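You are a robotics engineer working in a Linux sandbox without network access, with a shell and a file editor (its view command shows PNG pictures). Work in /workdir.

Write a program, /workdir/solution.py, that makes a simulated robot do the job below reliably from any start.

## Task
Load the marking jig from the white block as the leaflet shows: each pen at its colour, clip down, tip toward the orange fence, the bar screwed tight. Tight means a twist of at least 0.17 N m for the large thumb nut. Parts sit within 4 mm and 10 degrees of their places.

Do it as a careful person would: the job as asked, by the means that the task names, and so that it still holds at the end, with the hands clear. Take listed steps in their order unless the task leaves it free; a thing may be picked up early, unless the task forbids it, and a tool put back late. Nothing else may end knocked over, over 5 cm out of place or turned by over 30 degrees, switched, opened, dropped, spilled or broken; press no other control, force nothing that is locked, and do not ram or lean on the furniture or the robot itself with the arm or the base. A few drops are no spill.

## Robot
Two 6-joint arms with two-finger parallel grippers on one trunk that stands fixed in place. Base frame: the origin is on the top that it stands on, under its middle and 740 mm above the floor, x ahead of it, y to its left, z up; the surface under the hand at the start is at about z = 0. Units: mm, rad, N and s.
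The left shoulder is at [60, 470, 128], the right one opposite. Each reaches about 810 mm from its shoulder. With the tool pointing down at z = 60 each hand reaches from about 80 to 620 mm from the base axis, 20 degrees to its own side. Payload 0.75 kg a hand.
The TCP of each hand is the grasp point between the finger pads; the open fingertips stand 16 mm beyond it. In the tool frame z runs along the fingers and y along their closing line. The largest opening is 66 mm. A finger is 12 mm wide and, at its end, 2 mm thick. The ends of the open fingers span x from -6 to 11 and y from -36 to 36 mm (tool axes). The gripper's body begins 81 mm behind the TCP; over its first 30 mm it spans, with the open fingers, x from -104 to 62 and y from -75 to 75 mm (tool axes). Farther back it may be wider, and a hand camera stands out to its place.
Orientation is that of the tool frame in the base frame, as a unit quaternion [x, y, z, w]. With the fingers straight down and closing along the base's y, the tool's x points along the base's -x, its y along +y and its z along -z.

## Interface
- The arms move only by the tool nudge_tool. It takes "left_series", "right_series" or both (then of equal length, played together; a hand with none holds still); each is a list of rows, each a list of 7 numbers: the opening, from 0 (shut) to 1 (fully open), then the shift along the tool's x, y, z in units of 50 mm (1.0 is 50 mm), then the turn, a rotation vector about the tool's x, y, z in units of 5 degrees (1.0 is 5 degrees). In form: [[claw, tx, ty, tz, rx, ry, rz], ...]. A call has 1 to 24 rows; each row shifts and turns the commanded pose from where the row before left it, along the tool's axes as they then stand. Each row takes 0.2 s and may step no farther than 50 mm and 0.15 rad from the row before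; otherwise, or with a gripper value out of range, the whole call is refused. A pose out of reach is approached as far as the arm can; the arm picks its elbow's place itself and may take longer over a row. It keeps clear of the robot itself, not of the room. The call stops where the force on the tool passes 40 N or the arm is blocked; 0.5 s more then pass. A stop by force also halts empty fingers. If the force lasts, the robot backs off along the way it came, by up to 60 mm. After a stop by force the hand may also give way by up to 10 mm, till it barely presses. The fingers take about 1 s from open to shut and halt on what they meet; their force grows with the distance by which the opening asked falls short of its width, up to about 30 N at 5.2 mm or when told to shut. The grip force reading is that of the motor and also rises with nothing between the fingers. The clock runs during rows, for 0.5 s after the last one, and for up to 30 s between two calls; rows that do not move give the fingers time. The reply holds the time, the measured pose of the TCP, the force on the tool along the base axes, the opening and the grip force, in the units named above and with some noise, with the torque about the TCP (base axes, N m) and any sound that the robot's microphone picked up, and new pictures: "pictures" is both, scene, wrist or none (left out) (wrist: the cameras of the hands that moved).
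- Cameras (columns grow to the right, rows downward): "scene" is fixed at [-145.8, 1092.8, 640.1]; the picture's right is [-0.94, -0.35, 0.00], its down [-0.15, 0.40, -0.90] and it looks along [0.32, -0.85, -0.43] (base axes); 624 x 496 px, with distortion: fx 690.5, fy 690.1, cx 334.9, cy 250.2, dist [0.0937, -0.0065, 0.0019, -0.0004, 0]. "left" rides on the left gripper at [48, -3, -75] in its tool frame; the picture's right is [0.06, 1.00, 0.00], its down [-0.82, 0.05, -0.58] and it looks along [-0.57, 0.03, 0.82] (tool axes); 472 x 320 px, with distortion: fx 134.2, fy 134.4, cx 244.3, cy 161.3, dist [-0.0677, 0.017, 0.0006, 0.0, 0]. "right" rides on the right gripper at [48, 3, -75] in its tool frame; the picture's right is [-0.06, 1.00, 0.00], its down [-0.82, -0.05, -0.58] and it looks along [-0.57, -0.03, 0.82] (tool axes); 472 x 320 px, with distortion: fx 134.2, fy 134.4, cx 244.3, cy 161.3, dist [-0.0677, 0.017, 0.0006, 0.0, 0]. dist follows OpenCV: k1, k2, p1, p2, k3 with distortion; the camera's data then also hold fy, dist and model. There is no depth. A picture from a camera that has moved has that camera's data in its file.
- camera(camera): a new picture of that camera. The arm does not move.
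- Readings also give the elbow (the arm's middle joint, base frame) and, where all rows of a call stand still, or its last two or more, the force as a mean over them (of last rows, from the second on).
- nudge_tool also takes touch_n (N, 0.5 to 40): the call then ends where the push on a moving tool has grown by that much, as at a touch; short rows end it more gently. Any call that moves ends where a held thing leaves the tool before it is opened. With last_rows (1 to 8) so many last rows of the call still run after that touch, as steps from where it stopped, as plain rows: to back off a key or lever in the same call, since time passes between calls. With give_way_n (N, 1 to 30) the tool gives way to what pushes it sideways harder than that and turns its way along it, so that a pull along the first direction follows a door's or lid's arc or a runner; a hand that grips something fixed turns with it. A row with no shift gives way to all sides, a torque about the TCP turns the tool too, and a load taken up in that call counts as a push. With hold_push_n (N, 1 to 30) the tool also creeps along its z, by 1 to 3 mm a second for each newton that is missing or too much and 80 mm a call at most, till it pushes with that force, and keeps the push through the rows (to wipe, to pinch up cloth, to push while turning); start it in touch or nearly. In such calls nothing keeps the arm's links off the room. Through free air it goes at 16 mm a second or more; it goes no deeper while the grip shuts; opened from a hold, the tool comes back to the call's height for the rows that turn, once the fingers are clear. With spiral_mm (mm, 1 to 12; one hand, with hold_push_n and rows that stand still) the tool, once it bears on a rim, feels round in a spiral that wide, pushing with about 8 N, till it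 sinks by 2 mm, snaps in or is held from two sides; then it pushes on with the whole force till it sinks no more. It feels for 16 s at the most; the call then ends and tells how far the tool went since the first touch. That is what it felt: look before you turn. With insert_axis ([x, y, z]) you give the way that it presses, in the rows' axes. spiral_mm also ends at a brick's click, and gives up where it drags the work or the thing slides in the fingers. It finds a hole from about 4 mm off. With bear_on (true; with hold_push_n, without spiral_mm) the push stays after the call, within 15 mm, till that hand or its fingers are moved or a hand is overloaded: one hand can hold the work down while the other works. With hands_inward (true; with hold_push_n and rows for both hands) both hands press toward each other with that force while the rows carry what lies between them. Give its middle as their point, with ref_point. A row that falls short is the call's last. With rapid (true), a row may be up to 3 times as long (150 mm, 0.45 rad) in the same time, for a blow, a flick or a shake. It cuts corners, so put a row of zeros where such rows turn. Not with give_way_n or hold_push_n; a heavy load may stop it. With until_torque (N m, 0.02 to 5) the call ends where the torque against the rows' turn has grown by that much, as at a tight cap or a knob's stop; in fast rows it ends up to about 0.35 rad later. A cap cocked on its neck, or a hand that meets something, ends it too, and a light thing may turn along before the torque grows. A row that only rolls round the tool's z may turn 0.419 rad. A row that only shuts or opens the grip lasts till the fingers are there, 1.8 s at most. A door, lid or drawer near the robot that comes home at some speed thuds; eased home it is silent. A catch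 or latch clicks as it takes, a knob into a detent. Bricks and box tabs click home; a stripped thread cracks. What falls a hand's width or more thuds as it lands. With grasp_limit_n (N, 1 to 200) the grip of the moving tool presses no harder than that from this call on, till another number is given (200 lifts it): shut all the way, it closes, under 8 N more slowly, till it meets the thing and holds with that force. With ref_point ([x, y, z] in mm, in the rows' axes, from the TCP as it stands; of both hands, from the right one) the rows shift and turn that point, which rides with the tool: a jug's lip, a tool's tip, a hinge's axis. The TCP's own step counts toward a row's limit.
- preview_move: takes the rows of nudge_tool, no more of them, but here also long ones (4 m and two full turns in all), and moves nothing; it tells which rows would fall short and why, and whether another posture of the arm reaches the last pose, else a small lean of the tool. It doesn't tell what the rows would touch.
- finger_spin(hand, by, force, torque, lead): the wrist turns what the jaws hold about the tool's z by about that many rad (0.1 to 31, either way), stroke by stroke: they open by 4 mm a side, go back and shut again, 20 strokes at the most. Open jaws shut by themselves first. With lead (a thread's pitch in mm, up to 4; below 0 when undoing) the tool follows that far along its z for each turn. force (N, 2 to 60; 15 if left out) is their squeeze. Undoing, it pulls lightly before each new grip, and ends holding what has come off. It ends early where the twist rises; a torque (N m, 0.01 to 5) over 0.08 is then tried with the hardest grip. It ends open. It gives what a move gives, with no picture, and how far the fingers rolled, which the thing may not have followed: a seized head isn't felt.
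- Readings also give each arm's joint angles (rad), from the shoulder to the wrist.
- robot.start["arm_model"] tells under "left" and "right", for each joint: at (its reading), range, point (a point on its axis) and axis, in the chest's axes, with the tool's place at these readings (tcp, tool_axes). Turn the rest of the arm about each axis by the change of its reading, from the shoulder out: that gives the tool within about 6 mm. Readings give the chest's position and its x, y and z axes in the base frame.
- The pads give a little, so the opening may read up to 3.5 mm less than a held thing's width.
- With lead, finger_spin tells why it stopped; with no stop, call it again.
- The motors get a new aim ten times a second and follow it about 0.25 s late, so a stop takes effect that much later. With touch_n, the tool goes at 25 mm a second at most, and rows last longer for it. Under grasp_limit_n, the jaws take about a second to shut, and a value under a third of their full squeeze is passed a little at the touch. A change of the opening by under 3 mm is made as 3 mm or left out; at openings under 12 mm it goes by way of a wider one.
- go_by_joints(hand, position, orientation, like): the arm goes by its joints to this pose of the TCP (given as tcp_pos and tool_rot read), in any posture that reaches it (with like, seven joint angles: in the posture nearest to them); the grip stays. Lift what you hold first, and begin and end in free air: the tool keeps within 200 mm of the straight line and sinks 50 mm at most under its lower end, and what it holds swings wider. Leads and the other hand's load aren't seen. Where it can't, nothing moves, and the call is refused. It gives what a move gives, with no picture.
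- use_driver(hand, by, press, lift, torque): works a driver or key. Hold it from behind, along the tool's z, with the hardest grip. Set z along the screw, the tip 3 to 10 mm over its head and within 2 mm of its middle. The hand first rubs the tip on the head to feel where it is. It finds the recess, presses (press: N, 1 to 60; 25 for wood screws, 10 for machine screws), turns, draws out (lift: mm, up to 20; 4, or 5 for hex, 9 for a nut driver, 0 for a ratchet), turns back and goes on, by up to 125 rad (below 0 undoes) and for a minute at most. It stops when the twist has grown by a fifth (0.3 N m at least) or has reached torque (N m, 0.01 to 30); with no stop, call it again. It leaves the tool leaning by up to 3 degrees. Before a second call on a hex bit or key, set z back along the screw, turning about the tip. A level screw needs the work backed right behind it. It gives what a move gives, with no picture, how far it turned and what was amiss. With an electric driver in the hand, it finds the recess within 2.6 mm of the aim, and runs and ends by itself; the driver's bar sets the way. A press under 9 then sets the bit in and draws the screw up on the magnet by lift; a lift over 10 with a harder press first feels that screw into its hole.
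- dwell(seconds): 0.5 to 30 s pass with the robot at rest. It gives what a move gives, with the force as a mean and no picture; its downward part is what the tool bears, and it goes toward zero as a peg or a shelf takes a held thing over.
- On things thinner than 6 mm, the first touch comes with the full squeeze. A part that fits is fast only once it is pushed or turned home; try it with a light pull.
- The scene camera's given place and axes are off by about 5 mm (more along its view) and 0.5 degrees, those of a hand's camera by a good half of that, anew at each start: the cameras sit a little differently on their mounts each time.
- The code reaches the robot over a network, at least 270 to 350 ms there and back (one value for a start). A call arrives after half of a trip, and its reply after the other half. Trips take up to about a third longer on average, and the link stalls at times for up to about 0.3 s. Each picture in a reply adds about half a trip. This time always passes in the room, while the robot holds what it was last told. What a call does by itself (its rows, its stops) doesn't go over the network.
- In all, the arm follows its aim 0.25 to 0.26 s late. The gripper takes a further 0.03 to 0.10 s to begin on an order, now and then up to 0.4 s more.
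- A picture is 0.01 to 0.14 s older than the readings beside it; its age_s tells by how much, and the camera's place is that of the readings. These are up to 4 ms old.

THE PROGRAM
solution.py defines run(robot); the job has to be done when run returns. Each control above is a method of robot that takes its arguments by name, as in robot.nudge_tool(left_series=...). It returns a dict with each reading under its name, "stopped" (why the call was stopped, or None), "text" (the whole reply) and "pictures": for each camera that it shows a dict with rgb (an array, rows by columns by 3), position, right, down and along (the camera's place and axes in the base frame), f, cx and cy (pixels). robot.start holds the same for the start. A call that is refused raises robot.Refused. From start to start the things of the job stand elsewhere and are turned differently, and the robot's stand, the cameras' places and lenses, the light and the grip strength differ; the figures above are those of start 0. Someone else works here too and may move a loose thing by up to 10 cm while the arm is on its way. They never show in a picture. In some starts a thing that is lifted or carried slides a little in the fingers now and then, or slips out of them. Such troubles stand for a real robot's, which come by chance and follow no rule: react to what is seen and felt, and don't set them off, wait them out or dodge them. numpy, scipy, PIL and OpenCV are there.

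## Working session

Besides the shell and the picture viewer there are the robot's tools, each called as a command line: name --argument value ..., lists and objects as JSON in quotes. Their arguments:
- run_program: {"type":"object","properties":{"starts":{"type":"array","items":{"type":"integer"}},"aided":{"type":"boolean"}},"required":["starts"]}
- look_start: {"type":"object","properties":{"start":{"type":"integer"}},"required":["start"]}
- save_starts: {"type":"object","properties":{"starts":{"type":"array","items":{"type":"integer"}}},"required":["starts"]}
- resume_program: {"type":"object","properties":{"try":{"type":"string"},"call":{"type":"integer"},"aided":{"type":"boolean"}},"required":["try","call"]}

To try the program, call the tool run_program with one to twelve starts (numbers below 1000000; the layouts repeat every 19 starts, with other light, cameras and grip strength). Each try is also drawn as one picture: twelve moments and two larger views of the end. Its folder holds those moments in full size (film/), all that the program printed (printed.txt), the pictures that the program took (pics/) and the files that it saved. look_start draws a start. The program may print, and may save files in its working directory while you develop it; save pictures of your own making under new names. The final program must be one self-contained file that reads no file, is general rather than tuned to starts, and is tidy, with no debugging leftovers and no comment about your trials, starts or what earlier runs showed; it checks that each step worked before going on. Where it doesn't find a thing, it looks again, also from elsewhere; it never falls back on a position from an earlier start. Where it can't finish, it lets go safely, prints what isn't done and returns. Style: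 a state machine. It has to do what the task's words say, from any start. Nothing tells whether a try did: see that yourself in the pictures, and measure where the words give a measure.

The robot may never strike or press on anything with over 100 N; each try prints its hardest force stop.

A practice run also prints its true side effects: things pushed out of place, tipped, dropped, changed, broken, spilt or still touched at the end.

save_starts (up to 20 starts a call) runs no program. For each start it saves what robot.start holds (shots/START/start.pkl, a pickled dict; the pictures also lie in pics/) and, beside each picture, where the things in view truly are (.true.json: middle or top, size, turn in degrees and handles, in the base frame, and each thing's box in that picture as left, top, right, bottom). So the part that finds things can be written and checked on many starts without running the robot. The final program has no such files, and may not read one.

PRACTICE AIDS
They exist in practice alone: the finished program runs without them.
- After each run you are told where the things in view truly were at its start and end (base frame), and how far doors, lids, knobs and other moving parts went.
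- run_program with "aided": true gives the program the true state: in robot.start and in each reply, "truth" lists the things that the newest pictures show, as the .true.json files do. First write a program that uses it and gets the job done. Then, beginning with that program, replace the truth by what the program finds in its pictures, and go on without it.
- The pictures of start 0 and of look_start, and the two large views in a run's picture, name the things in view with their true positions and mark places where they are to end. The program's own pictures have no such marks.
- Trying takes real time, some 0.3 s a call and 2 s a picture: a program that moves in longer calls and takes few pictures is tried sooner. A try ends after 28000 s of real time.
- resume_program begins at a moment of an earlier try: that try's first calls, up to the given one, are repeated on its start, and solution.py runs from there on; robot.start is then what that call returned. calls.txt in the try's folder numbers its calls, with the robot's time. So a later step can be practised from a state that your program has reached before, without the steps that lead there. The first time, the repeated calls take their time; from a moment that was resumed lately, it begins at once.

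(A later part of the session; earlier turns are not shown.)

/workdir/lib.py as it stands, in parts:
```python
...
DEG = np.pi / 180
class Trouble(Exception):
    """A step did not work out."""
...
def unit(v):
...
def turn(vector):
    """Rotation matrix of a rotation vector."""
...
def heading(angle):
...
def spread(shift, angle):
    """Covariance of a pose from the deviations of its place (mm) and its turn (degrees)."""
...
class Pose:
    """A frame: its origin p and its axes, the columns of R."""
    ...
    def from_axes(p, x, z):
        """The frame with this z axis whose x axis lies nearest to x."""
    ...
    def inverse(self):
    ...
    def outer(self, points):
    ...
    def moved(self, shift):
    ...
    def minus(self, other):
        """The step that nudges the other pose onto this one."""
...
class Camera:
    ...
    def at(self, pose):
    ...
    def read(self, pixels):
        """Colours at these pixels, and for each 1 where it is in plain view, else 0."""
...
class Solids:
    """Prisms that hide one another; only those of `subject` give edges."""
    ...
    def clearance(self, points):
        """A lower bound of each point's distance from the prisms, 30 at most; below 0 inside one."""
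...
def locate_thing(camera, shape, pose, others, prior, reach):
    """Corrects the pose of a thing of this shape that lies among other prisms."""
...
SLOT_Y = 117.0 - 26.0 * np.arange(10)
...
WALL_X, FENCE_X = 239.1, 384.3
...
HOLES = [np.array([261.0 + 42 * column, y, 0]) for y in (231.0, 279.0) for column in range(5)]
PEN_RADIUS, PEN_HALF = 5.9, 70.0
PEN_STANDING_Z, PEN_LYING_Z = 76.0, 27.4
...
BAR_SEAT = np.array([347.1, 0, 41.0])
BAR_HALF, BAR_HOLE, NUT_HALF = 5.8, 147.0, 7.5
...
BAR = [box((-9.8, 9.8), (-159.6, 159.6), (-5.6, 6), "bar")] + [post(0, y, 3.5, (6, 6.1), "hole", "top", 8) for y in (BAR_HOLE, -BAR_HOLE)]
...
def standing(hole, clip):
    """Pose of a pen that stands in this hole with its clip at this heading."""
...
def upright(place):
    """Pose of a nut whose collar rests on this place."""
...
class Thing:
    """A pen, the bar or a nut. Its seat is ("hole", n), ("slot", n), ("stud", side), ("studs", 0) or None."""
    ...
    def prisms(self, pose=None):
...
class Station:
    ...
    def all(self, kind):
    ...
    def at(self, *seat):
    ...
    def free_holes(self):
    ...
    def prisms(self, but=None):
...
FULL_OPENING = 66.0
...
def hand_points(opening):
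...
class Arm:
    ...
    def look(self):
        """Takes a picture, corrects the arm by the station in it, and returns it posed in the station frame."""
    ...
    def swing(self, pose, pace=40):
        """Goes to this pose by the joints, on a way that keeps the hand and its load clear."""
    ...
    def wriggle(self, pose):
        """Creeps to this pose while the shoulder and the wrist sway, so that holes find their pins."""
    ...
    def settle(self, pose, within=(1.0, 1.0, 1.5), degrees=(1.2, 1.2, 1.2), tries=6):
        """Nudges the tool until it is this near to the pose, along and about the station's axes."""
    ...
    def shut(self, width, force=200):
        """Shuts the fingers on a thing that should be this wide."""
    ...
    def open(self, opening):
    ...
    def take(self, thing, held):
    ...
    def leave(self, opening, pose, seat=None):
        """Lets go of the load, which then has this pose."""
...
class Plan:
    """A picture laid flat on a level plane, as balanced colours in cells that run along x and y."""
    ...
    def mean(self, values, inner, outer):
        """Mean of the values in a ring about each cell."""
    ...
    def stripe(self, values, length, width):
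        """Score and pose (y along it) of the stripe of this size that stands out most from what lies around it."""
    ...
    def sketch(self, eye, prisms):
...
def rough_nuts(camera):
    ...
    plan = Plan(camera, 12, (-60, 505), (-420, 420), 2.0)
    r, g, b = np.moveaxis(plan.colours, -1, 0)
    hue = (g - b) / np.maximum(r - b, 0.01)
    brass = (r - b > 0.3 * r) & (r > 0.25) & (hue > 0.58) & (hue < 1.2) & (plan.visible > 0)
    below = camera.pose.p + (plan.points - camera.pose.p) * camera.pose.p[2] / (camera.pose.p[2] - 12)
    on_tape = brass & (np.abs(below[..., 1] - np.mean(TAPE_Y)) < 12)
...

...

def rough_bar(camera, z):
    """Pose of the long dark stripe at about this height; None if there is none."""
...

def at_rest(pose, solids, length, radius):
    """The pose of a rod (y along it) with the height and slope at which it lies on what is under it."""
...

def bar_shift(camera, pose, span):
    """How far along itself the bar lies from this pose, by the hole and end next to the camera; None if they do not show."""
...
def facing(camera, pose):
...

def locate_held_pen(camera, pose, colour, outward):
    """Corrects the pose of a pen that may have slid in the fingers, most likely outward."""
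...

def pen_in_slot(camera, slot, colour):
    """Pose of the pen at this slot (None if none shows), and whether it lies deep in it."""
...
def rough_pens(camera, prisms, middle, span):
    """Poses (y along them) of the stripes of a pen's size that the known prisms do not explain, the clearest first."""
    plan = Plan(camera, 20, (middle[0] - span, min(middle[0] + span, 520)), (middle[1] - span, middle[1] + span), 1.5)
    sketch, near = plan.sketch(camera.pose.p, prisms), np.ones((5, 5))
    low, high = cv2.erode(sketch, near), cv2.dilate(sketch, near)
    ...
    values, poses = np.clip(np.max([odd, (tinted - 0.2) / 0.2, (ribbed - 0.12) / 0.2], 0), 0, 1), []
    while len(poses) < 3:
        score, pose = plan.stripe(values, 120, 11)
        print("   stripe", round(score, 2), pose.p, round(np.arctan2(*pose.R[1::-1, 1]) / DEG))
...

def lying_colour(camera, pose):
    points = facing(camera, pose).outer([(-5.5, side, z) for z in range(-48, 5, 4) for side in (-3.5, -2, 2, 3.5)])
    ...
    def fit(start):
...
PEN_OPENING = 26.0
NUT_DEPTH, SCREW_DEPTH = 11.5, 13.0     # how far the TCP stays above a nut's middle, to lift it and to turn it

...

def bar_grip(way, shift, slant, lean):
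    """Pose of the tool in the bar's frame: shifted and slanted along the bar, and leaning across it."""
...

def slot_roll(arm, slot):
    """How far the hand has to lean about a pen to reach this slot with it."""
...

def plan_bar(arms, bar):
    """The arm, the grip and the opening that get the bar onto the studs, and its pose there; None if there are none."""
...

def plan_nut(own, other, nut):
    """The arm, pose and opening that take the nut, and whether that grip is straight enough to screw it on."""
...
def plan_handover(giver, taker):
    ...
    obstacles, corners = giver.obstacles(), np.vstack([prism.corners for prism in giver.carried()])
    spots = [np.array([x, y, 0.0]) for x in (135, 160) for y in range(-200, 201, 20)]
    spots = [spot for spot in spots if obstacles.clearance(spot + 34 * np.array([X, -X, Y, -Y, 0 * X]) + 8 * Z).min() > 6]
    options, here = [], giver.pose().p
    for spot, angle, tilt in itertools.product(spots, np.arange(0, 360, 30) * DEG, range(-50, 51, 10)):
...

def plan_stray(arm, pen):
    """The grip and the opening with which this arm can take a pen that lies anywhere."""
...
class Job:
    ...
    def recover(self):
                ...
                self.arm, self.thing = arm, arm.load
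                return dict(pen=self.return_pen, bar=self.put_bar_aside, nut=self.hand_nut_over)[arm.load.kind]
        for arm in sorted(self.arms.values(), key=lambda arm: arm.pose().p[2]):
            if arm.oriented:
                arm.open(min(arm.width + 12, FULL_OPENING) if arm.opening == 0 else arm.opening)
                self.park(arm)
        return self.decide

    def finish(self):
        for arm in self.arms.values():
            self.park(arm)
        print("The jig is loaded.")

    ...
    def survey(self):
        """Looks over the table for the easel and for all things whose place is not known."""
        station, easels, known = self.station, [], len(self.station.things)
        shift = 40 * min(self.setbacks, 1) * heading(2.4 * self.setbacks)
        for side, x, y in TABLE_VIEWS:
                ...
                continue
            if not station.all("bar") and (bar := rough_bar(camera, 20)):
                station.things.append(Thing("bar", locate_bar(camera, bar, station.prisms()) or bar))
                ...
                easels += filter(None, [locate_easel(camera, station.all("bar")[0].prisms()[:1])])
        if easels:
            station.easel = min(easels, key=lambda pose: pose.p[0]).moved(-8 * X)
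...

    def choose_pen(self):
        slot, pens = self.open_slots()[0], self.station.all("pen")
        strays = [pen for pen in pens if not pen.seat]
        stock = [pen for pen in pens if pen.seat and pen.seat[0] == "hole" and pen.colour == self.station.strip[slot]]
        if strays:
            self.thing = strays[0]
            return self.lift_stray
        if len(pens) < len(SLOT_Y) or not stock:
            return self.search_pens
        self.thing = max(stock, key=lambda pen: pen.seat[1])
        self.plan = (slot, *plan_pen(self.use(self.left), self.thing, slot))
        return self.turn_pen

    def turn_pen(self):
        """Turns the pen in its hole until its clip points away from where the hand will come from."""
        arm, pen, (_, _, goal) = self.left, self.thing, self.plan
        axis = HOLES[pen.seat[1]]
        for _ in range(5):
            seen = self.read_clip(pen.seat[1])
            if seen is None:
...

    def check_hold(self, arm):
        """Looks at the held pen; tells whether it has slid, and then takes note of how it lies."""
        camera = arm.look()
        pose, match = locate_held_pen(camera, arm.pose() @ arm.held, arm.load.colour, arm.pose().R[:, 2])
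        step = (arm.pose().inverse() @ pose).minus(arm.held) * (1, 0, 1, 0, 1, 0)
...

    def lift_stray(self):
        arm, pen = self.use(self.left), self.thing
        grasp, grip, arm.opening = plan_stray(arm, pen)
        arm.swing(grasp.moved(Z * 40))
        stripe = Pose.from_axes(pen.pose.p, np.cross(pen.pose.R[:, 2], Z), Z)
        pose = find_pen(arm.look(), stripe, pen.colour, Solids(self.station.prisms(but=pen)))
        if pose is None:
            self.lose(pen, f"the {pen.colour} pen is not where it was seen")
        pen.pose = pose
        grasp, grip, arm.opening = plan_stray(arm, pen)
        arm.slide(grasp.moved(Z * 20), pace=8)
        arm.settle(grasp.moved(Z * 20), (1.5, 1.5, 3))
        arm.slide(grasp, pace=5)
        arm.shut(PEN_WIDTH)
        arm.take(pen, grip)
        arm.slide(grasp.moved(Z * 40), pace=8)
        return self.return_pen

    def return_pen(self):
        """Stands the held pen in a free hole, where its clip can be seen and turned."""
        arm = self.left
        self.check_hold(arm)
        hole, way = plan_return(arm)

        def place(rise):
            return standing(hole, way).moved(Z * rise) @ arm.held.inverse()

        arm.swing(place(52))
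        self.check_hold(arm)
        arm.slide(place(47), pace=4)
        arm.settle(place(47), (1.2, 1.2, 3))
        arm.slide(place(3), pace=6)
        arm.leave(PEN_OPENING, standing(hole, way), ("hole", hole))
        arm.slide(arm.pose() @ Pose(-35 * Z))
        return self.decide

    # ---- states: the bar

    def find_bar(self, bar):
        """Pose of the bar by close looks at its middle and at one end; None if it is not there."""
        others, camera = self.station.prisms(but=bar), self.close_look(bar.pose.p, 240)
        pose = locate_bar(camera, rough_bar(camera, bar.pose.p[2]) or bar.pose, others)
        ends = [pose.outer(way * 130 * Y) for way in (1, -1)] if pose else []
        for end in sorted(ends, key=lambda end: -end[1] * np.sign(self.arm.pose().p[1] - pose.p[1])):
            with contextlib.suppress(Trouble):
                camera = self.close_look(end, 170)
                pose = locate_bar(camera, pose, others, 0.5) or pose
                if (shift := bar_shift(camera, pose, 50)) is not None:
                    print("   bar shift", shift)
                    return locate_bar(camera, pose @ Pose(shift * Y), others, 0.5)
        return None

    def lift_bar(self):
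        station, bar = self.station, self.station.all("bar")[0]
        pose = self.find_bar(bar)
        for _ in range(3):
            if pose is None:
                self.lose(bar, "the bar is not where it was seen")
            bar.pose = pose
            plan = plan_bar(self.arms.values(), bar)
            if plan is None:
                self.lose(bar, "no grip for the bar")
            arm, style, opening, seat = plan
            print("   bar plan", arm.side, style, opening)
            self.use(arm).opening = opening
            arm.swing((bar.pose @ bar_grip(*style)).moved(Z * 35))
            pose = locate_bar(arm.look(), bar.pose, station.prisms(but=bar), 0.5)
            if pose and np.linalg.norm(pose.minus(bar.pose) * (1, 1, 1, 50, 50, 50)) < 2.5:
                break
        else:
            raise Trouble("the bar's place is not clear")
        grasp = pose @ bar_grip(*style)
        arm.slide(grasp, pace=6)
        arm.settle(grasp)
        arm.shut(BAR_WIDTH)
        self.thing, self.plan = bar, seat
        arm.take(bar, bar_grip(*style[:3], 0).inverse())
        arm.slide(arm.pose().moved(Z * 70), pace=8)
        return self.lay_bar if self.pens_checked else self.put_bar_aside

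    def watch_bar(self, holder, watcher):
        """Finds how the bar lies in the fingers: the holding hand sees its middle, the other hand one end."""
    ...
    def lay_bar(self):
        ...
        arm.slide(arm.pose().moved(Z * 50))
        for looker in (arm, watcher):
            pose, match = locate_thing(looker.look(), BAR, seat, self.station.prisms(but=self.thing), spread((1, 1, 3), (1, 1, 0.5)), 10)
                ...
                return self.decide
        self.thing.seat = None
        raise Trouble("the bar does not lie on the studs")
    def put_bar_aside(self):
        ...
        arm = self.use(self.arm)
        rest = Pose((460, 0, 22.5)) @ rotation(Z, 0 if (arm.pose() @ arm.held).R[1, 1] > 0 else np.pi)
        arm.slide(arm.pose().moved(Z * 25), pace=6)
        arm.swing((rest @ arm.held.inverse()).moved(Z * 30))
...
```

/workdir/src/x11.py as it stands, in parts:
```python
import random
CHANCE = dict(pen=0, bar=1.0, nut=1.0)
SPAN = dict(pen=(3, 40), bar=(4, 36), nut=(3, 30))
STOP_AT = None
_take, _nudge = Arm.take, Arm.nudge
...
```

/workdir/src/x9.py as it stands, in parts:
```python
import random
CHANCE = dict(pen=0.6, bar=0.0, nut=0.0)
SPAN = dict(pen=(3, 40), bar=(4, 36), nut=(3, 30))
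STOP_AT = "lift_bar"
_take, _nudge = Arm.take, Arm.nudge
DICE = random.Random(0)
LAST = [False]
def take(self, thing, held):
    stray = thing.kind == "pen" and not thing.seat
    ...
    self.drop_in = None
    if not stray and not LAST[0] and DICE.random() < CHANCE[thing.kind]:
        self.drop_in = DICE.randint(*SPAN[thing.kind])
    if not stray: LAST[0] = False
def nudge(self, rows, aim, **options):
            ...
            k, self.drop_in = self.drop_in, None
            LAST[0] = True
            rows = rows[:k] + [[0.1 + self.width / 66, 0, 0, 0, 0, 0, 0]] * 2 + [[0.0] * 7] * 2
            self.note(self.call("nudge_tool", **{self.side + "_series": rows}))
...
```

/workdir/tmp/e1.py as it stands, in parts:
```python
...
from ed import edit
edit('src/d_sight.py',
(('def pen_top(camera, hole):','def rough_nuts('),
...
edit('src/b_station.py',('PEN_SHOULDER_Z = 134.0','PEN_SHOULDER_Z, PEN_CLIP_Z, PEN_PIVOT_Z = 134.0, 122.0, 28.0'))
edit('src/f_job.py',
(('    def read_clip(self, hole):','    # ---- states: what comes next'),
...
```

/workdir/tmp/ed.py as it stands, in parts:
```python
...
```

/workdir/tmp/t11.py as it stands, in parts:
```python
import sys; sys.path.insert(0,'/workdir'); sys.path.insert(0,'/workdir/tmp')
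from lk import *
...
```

```bash
cd /workdir; cat > tmp/e2.py <<'E'
import sys; sys.path.insert(0,'/workdir/tmp')
from ed import edit
edit('src/d_sight.py',
(('def rough_bar(','def at_rest('),
'''def rough_bar(camera, prisms, z):
    """Score and pose of the long dark stripe at about this height that the known prisms explain least."""
    plan = Plan(camera, z, (130, 560), (-440, 330), 3.0)
    known = cv2.erode(plan.sketch(camera.pose.p, prisms).max(-1), np.ones((3, 3))) < 0.65
    return plan.stripe(np.clip((0.52 - plan.colours.max(-1)) / 0.15, 0, np.where(known, 0.35, 1)), 320, 20)


'''),
('def bar_shift(', '''def bar_on_studs(camera, seat, others):
    """Whether the bar lies flat at this pose."""
    pose, match = locate_thing(camera, BAR, seat, others, spread((1, 1, 3), (1, 1, 0.5)), 10)
    print("   bar seat", pose.minus(seat) / [1, 1, 1, DEG, DEG, DEG], match.count, round(match.good, 2))
    return match.good > 0.35 and (np.abs(pose.minus(seat)) < (2, 2.5, 5.5, 2 * DEG, 1, DEG)).all()


def bar_shift('''),
(('def locate_held_pen(','def pen_in_slot('),
'''def locate_held_pen(camera, pose, colour, outward, sure):
    """Corrects the pose of a pen that may have slid in the fingers: most likely outward, else, unless sure, in any way."""
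    starts = [pose.moved(outward * slide) for slide in (0, 3.5)]
    if not sure:
        starts += [(facing(camera, pose) @ Pose(along * Z, turn(Y * pitch * DEG))).moved(outward * slide)
                   for slide in (-4, 1, 6) for along in (-6, 0, 6) for pitch in (-7, 0, 7)]
    fits = [fit_pen(camera, start, colour, (2, 0.4, 2), (0.4, 1 if sure else 2.5), reach) for start in starts for reach in (0, 12)]
    return max(fits, key=lambda fit: fit[1].good - 0.008 * np.linalg.norm(fit[0].p - pose.p))


'''),
('''    plan = Plan(camera, 20, (middle[0] - span, min(middle[0] + span, 520)), (middle[1] - span, middle[1] + span), 1.5)
''','''    plan = Plan(camera, 20, (middle[0] - span, min(middle[0] + span, 520)), (max(middle[1] - span, -360), middle[1] + span), 1.5)
'''),
('''    while len(poses) < 3:
''','''    r, g, b = np.moveaxis(plan.colours, -1, 0)
    values *= (r - b < 0.3 * r) | (g - b < 0.2 * (r - b))       # no pen is orange or yellow
    while len(poses) < 3:
'''),
('''def lying_colour(''','''def level(pen):
    """The frame of a lying pen with y towards its tip and z upwards."""
    across = np.cross(pen.R[:, 2], Z)
    return Pose.from_axes(pen.p, across, np.cross(across, pen.R[:, 2]))


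def lying_colour('''))

edit('src/e_grips.py',
(('def bar_grip(','def slot_roll('),
'''def rod_grip(way, shift, slant, lean, rise=3.5):
    """Pose of the tool in the frame of a rod (y along it): shifted and slanted along the rod, and leaning across it."""
    axes = Pose.from_axes((0, 0, 0), way * Y, way * Y * np.sin(slant) - Z * np.cos(slant))
    return Pose((0, shift, rise)) @ rotation(Y, lean) @ axes @ Pose(-PAD)


def roomy(obstacles, opening, pose, room=0.3, berth=0):
    """Whether the hand has this much room at this pose, and its body a berth on top of that."""
    points = hand_points(opening)
    return (obstacles.clearance(pose.outer(points)) > room + np.interp(points[:, 2], (-70, 0), (berth, 0))).all()


def free_spots(obstacles, outline):
    """Places on the table between the robot and the jig where there is room for these points."""
    spots = [np.array([x, y, 0.0]) for x in (135, 160) for y in range(-200, 201, 20)]
    return [spot for spot in spots if obstacles.clearance(spot + outline + 8 * Z).min() > 6]


'''),
(('def plan_bar(','def plan_nut('),
'''def bar_seat(pose):
    """Pose on the studs of a bar that lies this way round."""
    return Pose(BAR_SEAT) @ rotation(Z, 0 if pose.R[1, 1] > 0 else np.pi)


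def plan_bar(arms, bar):
    """The arm, the grip and the opening that get the bar onto the studs, else that take it by an end; or None."""
    seat, options = bar_seat(bar.pose), []
    for arm in arms:
        obstacles, away = arm.obstacles(but=bar), arm.chain.sign * seat.R[1, 1]
        for shift, slant, lean, opening in itertools.product((0, -12, 12, -24, 24, -36, 36, -100, 100, -148, 148), (30, 20, 10, 40),
                                                             (0, -7, 7, -14, 14, -21, 21), (36, 30)):
            cost = abs(shift) / 8 + abs(slant - 30) / 10 + abs(lean) / 7 + (36 - opening) / 6
            options.append((cost, arm, obstacles, (away, shift, slant * DEG, lean * DEG), opening))
    for _, arm, obstacles, style, opening in sorted(options, key=lambda option: option[0]):
        grasp, place = bar.pose @ rod_grip(*style), seat @ rod_grip(*style[:3], 0)
        poses = [grasp, grasp.moved(Z * 70)] + [place, place.moved(Z * 50)] * (abs(style[1]) < BAR_BALANCE)
        if (arm.ease(*poses) > 0.08 and roomy(obstacles, opening, grasp)
                and roomy(obstacles, opening + 4, grasp.moved(Z * 8))):
            return arm, style, opening
    return None


def plan_drag(arm):
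    """The step across the bar that takes it, held by an end, to where it has most room."""
    obstacles, pose = arm.obstacles(), arm.pose()
    bar = pose @ arm.held
    line = bar.outer(np.arange(-160, 161, 10)[:, None] * Y + 8 * Z)
    steps = [unit(bar.R[:, 0] * (1, 1, 0)) * length + 2 * Z for length in (36, -36, 24, -24, 12, -12)]
    steps = [step for step in steps if arm.ease(pose.moved(step)) > 0.02 and roomy(obstacles, 30, pose.moved(step + Z * 6))]
    if not steps:
        raise Trouble("no room to drag the bar")
    return max(steps, key=lambda step: sum(np.minimum(obstacles.clearance(line + share * step), 12).mean() for share in (0.4, 0.7, 1)))


'''),
('''    spots = [np.array([x, y, 0.0]) for x in (135, 160) for y in range(-200, 201, 20)]
    spots = [spot for spot in spots if obstacles.clearance(spot + 34 * np.array([X, -X, Y, -Y, 0 * X]) + 8 * Z).min() > 6]
''','''    spots = free_spots(obstacles, 34 * np.array([X, -X, Y, -Y, 0 * X]))
'''),
('NUT_DEPTH, SCREW_DEPTH','BAR_BALANCE = 50.0                  # held farther than this from its middle, the bar cannot be lifted level\nNUT_DEPTH, SCREW_DEPTH'),
(('def plan_stray(',None),
'''def plan_stray(arms, pen):
    """The arm, grip and opening that take a pen wherever it lies; best of all, so that it can be stood in the block."""
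    options = []
    for arm, way, shift, slant, lean in itertools.product(arms, (1, -1), (0, 12, -16, 28, -34, 44), (30, 5, -25, 45),
                                                          (0, -15, 15, -30, 30, -45, 45)):
        handy = arm.side == "left" and way > 0 and slant >= 30 and abs(shift) < 20
        options.append((abs(shift) / 12 + abs(slant - 20) / 15 + abs(lean) / 12 - 8 * handy, arm, (way, shift, slant * DEG, lean * DEG)))
    obstacles = {arm: arm.obstacles(but=pen) for arm in arms}
    for _, arm, style in sorted(options, key=lambda option: option[0]):
        grasp = level(pen.pose) @ rod_grip(*style)
        if arm.ease(grasp, grasp.moved(Z * 40)) < 0.05:
            continue
        for rise, opening in itertools.product((0.5, 2.5, 4.5), (PEN_OPENING, 20)):
            if all(roomy(obstacles[arm], opening, grasp.moved(Z * (rise - 3.5 + above)), 0, 8) for above in (0, 6, 20, 40)):
                return arm, (*style, rise), opening
    raise Trouble(f"no grip for the {pen.colour} pen at {pen.pose.p.round()}")


def plan_aside(giver, taker):
    """Where on the table the giver lays its pen so that the taker can take it handily: the tool's pose there."""
    obstacles, options = giver.obstacles(), []
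    held = Pose.from_axes(giver.held.p, Z, giver.held.R[:, 2])
    for angle in np.arange(0, 360, 30) * DEG:
        outline = [heading(angle) * along + heading(angle + np.pi / 2) * across for along in range(-80, 81, 20) for across in (-25, 0, 25)]
        for spot in free_spots(obstacles, np.array(outline)):
            pen = Pose.from_axes(spot + Z * (PEN_RADIUS + 3), -Z, heading(angle))
            pose, grasp = pen @ held.inverse(), level(pen) @ rod_grip(1, 0, 30 * DEG, 0, 0)
            ease = giver.ease(pose, pose.moved(Z * 40))
            if ease > 0.05:
                options.append((min(ease, 0.2) + np.clip(taker.ease(grasp, grasp.moved(Z * 40)), -0.3, 0.4), pose, grasp))
    for _, pose, grasp in sorted(options, key=lambda option: -option[0]):
        if roomy(obstacles, PEN_OPENING, pose, -2, 12) and roomy(obstacles, PEN_OPENING, grasp, -2, 12):
            return pose
    raise Trouble("no place to lay the pen down")


def plan_return(arm):
    """The pose in which the held pen can be stood in a free hole, and that hole; None if there is none."""
    obstacles, held = arm.obstacles(), Pose.from_axes(arm.held.p, Z, arm.held.R[:, 2])
    for hole in reversed(arm.station.free_holes()):
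        for way in (270 if hole >= 5 else 70) * DEG + np.array([0, -10, 10, -20, 20]) * DEG:
            pose = (standing(hole, way) @ held.inverse()).moved(Z * 15)
            poses = [pose, pose.moved(Z * 40), pose @ Pose(-35 * Z)]
            if arm.ease(*poses) > 0.02 and all(roomy(obstacles, PEN_OPENING, pose, 2, 4) for pose in poses):
                return Pose(HOLES[hole] + Z * PEN_STANDING_Z, (pose @ arm.held).R), hole
    return None
'''))

edit('src/f_job.py',
('''                return dict(pen=self.return_pen, bar=self.put_bar_aside, nut=self.hand_nut_over)[arm.load.kind]
''','''                return dict(pen=self.put_pen_aside if self.setbacks % 3 == 0 else self.return_pen,
                            bar=self.put_bar_aside, nut=self.hand_nut_over)[arm.load.kind]
'''),
('''                arm.open(min(arm.width + 12, FULL_OPENING) if arm.opening == 0 else arm.opening)
                self.park(arm)
        return self.decide
''','''                arm.open(min(arm.width + 12, FULL_OPENING) if arm.opening == 0 else arm.opening)
                try:
                    self.park(arm)
                except Trouble:
                    arm.slide(arm.pose() @ Pose(-25 * Z), pace=6)
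                    raise
        return self.decide
'''),
('''        station, easels, known = self.station, [], len(self.station.things)
''','''        station, views, known = self.station, [], len(self.station.things)
'''),
(('''            if not station.all("bar") and (bar := rough_bar''','''        if easels:'''),
'''            views.append(camera)
            for place in self.nut_places(camera):
                if all(np.linalg.norm((nut.pose.p - place)[:2]) > 28 for nut in station.all("nut")):
                    station.things.append(Thing("nut", upright(place * (1, 1, 0))))
        if views and not station.all("bar"):
            score, pose, camera = max(((*rough_bar(camera, station.prisms(), 20), camera) for camera in views), key=lambda bar: bar[0])
            if score > 0.3:
                station.things.append(Thing("bar", locate_bar(camera, pose, station.prisms()) or pose))
        easels = [easel for bar in station.all("bar") for camera in views
                  if camera.pose.p[0] > 260 and (easel := locate_easel(camera, bar.prisms()[:1]))]
'''),
(('    def choose_pen(self):','    def turn_pen(self):'),
'''    def choose_pen(self):
        """Takes the pens in the leaflet's order. A stray or missing pen comes first, unless that has failed again and again."""
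        station, slots, pens = self.station, self.open_slots(), self.station.all("pen")
        strays = [pen for pen in pens if not pen.seat]
        taken = [pen.pose.outer(z * Z) for pen in strays for z in range(-70, 71, 10)]
        stock = [station.at("hole", hole) for hole in reversed(range(len(HOLES))) if station.at("hole", hole)]
        ready = [(slot, pen) for slot in slots for pen in stock if pen.colour == station.strip[slot]
                 and not any(WALL_X < x < FENCE_X and abs(y - SLOT_Y[slot]) < 16 for x, y, _ in taken)]
        if not ready or self.setbacks < 4:
            if strays:
                self.thing = max(strays, key=lambda pen: pen.pose.p[2])
                return self.lift_stray
            if len(pens) < len(SLOT_Y) or not ready or ready[0][0] != slots[0]:
                return self.search_pens
        slot, self.thing = ready[0]
        self.plan = (slot, *plan_pen(self.use(self.left), self.thing, slot))
        return self.turn_pen

'''),
('''    def check_hold(self, arm):''','''    def check_hold(self, arm, sure=True):'''),
('''arm.load.colour, arm.pose().R[:, 2])''','''arm.load.colour, arm.pose().R[:, 2], sure)'''),
(('    def lift_stray(self):','    # ---- states: the bar'),
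'''    def lift_stray(self):
        pen = self.thing
        for _ in range(3):
            arm, style, opening = plan_stray(self.arms.values(), pen)
            print("   stray plan", arm.side, np.array(style), opening)
            self.use(arm).opening = opening
            arm.swing((level(pen.pose) @ rod_grip(*style)).moved(Z * 40))
            pose = find_pen(arm.look(), level(pen.pose), pen.colour, Solids(self.station.prisms(but=pen)))
            if pose is None:
                self.lose(pen, f"the {pen.colour} pen is not where it was seen")
            step, pen.pose = level(pose).minus(level(pen.pose)), pose
            if np.linalg.norm(step * (1, 1, 1, 50, 50, 50)) < 5:
                break
        else:
            raise Trouble(f"the place of the {pen.colour} pen is not clear")
        grasp = level(pose) @ rod_grip(*style)
        arm.slide(grasp.moved(Z * 14), pace=8)
        arm.settle(grasp.moved(Z * 14), (1.5, 1.5, 3))
        arm.slide(grasp, pace=4)
        arm.shut(PEN_WIDTH + 1.5)
        held = grasp.inverse() @ pose
        arm.take(pen, Pose(held.p * (1, 0, 1), held.R))
        arm.slide(grasp.moved(Z * 40), pace=8)
        return self.return_pen

    def return_pen(self):
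        """Stands the held pen in a free hole, where its clip can be seen and turned."""
        arm = self.arm
        self.check_hold(arm, sure=False)
        plan = plan_return(arm)
        if plan is None:
            return self.put_pen_aside
        stand, hole = plan

        def place(rise):
            return stand.moved(Z * rise) @ arm.held.inverse()

        arm.swing(place(55))
        self.check_hold(arm, sure=False)
        arm.slide(place(47), pace=4)
        arm.settle(place(47), (1.2, 1.2, 3))
        arm.slide(place(27), pace=4)
        arm.wriggle(place(15))
        arm.open(16)
        arm.leave(PEN_OPENING, standing(hole, 0), ("hole", hole))
        arm.slide(arm.pose() @ Pose(-35 * Z))
        return self.decide

    def put_pen_aside(self):
        """Lays the held pen on the free table, to take it anew."""
        arm = self.arm
        pose = plan_aside(arm, self.left)
        arm.swing(pose.moved(Z * 30))
        arm.slide(pose, pace=5)
        arm.leave(PEN_OPENING, pose @ arm.held)
        arm.slide(pose.moved(Z * 40))
        self.setbacks += 1
        return self.decide

'''),
(('    def find_bar(self, bar):','    def watch_bar('),
'''    def find_bar(self, bar):
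        """Pose of the bar by close looks at its middle and at one end; None if it is not there."""
        others, camera = self.station.prisms(but=bar), self.close_look(bar.pose.p, 240)
        score, rough = rough_bar(camera, others, bar.pose.p[2])
        guesses = [rough] * (score > 0.3) + [bar.pose]
        pose = next(filter(None, (locate_bar(camera, guess, others) for guess in guesses)), guesses[0])
        ends = [pose.outer(way * 130 * Y) for way in (1, -1)]
        for end in sorted(ends, key=lambda end: -end[1] * np.sign(self.arm.pose().p[1] - pose.p[1])):
            with contextlib.suppress(Trouble):
                camera = self.close_look(end, 170)
                pose = locate_bar(camera, pose, others, 0.5) or at_rest(pose, Solids(others), 316, BAR_HALF)
                if (shift := bar_shift(camera, pose, 50)) is not None:
                    print("   bar shift", shift)
                    pose = pose @ Pose(shift * Y)
                    return locate_bar(camera, pose, others, 0.5) or pose
        return None

    def lift_bar(self):
        station, bar = self.station, self.station.all("bar")[0]
        pose = self.find_bar(bar)
        if (pose and not self.open_slots() and np.linalg.norm(pose.minus(bar_seat(pose)) * (1, 1, 0, 0, 0, 150)) < 4
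                and bar_on_studs(self.arm.look(), bar_seat(pose), station.prisms(but=bar))):
            bar.pose, bar.seat = bar_seat(pose), ("studs", 0)
            return self.decide
        for _ in range(3):
            if pose is None:
                self.lose(bar, "the bar is not where it was seen")
            bar.pose = pose
            plan = plan_bar(self.arms.values(), bar)
            if plan is None:
                self.lose(bar, "no grip for the bar")
            arm, style, opening = plan
            print("   bar plan", arm.side, style, opening)
            self.use(arm).opening = opening
            arm.swing((bar.pose @ rod_grip(*style)).moved(Z * 35))
            pose = locate_bar(arm.look(), bar.pose, station.prisms(but=bar), 0.5)
            if pose and np.linalg.norm(pose.minus(bar.pose) * (1, 1, 1, 50, 50, 50)) < 2.5:
                break
        else:
            raise Trouble("the bar's place is not clear")
        grasp = pose @ rod_grip(*style)
        arm.slide(grasp, pace=6)
        arm.settle(grasp)
        arm.shut(BAR_WIDTH)
        self.thing, self.plan = bar, bar_seat(pose)
        arm.take(bar, rod_grip(*style[:3], 0).inverse())
        if abs(style[1]) > BAR_BALANCE:
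            return self.drag_bar
        arm.slide(arm.pose().moved(Z * 70), pace=8)
        return self.lay_bar if self.pens_checked else self.put_bar_aside

    def drag_bar(self):
        """Pulls the bar by an end away from what keeps the fingers from its middle."""
        arm = self.arm
        try:
            arm.slide(arm.pose().moved(plan_drag(arm)), pace=3)
        finally:
            arm.leave(30, arm.pose() @ arm.held)
            arm.slide(arm.pose().moved(Z * 40))
        raise Trouble("the bar had to be dragged clear")

'''),
(('''        for looker in (arm, watcher):''','''        self.thing.seat = None'''),
'''        if any(bar_on_studs(looker.look(), seat, self.station.prisms(but=self.thing)) for looker in (arm, watcher)):
            return self.decide
'''),
('''        rest = Pose((460, 0, 22.5)) @ rotation(Z, 0 if (arm.pose() @ arm.held).R[1, 1] > 0 else np.pi)
''','''        rest = Pose((460, 0, 22.5), bar_seat(arm.pose() @ arm.held).R)
'''))
s=open('src/x9.py').read()
s=s.replace("pen=0.6, bar=0.0, nut=0.0","pen=0, bar=1.0, nut=1.0").replace('STOP_AT = "lift_bar"','STOP_AT = None').replace("bar=(4, 36), nut=(3, 30)","bar=(8, 30), nut=(6, 24)")
s=s.replace('''    if not stray and not LAST[0] and DICE.random() < CHANCE[thing.kind]:
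''','''    if not stray and LEFT[thing.kind] > 0 and DICE.random() < CHANCE[thing.kind]:
''').replace("LAST = [False]","LAST = [False]\nLEFT = dict(pen=4, bar=2, nut=2)").replace("            LAST[0] = True\n","            LEFT[self.load.kind] -= 1\n")
open('src/x12.py','w').write(s)
E
python3 tmp/e2.py && ./build.sh src/x12.py && grep -n "bar_grip" src/[a-f]_*.py; grep -n "def plan_drag" -A3 lib.py | head -3
```

```text
1501:def plan_drag(arm):
1502-    """The step across the bar that takes it, held by an end, to where it has most room."""
1503-    obstacles, pose = arm.obstacles(), arm.pose()
```

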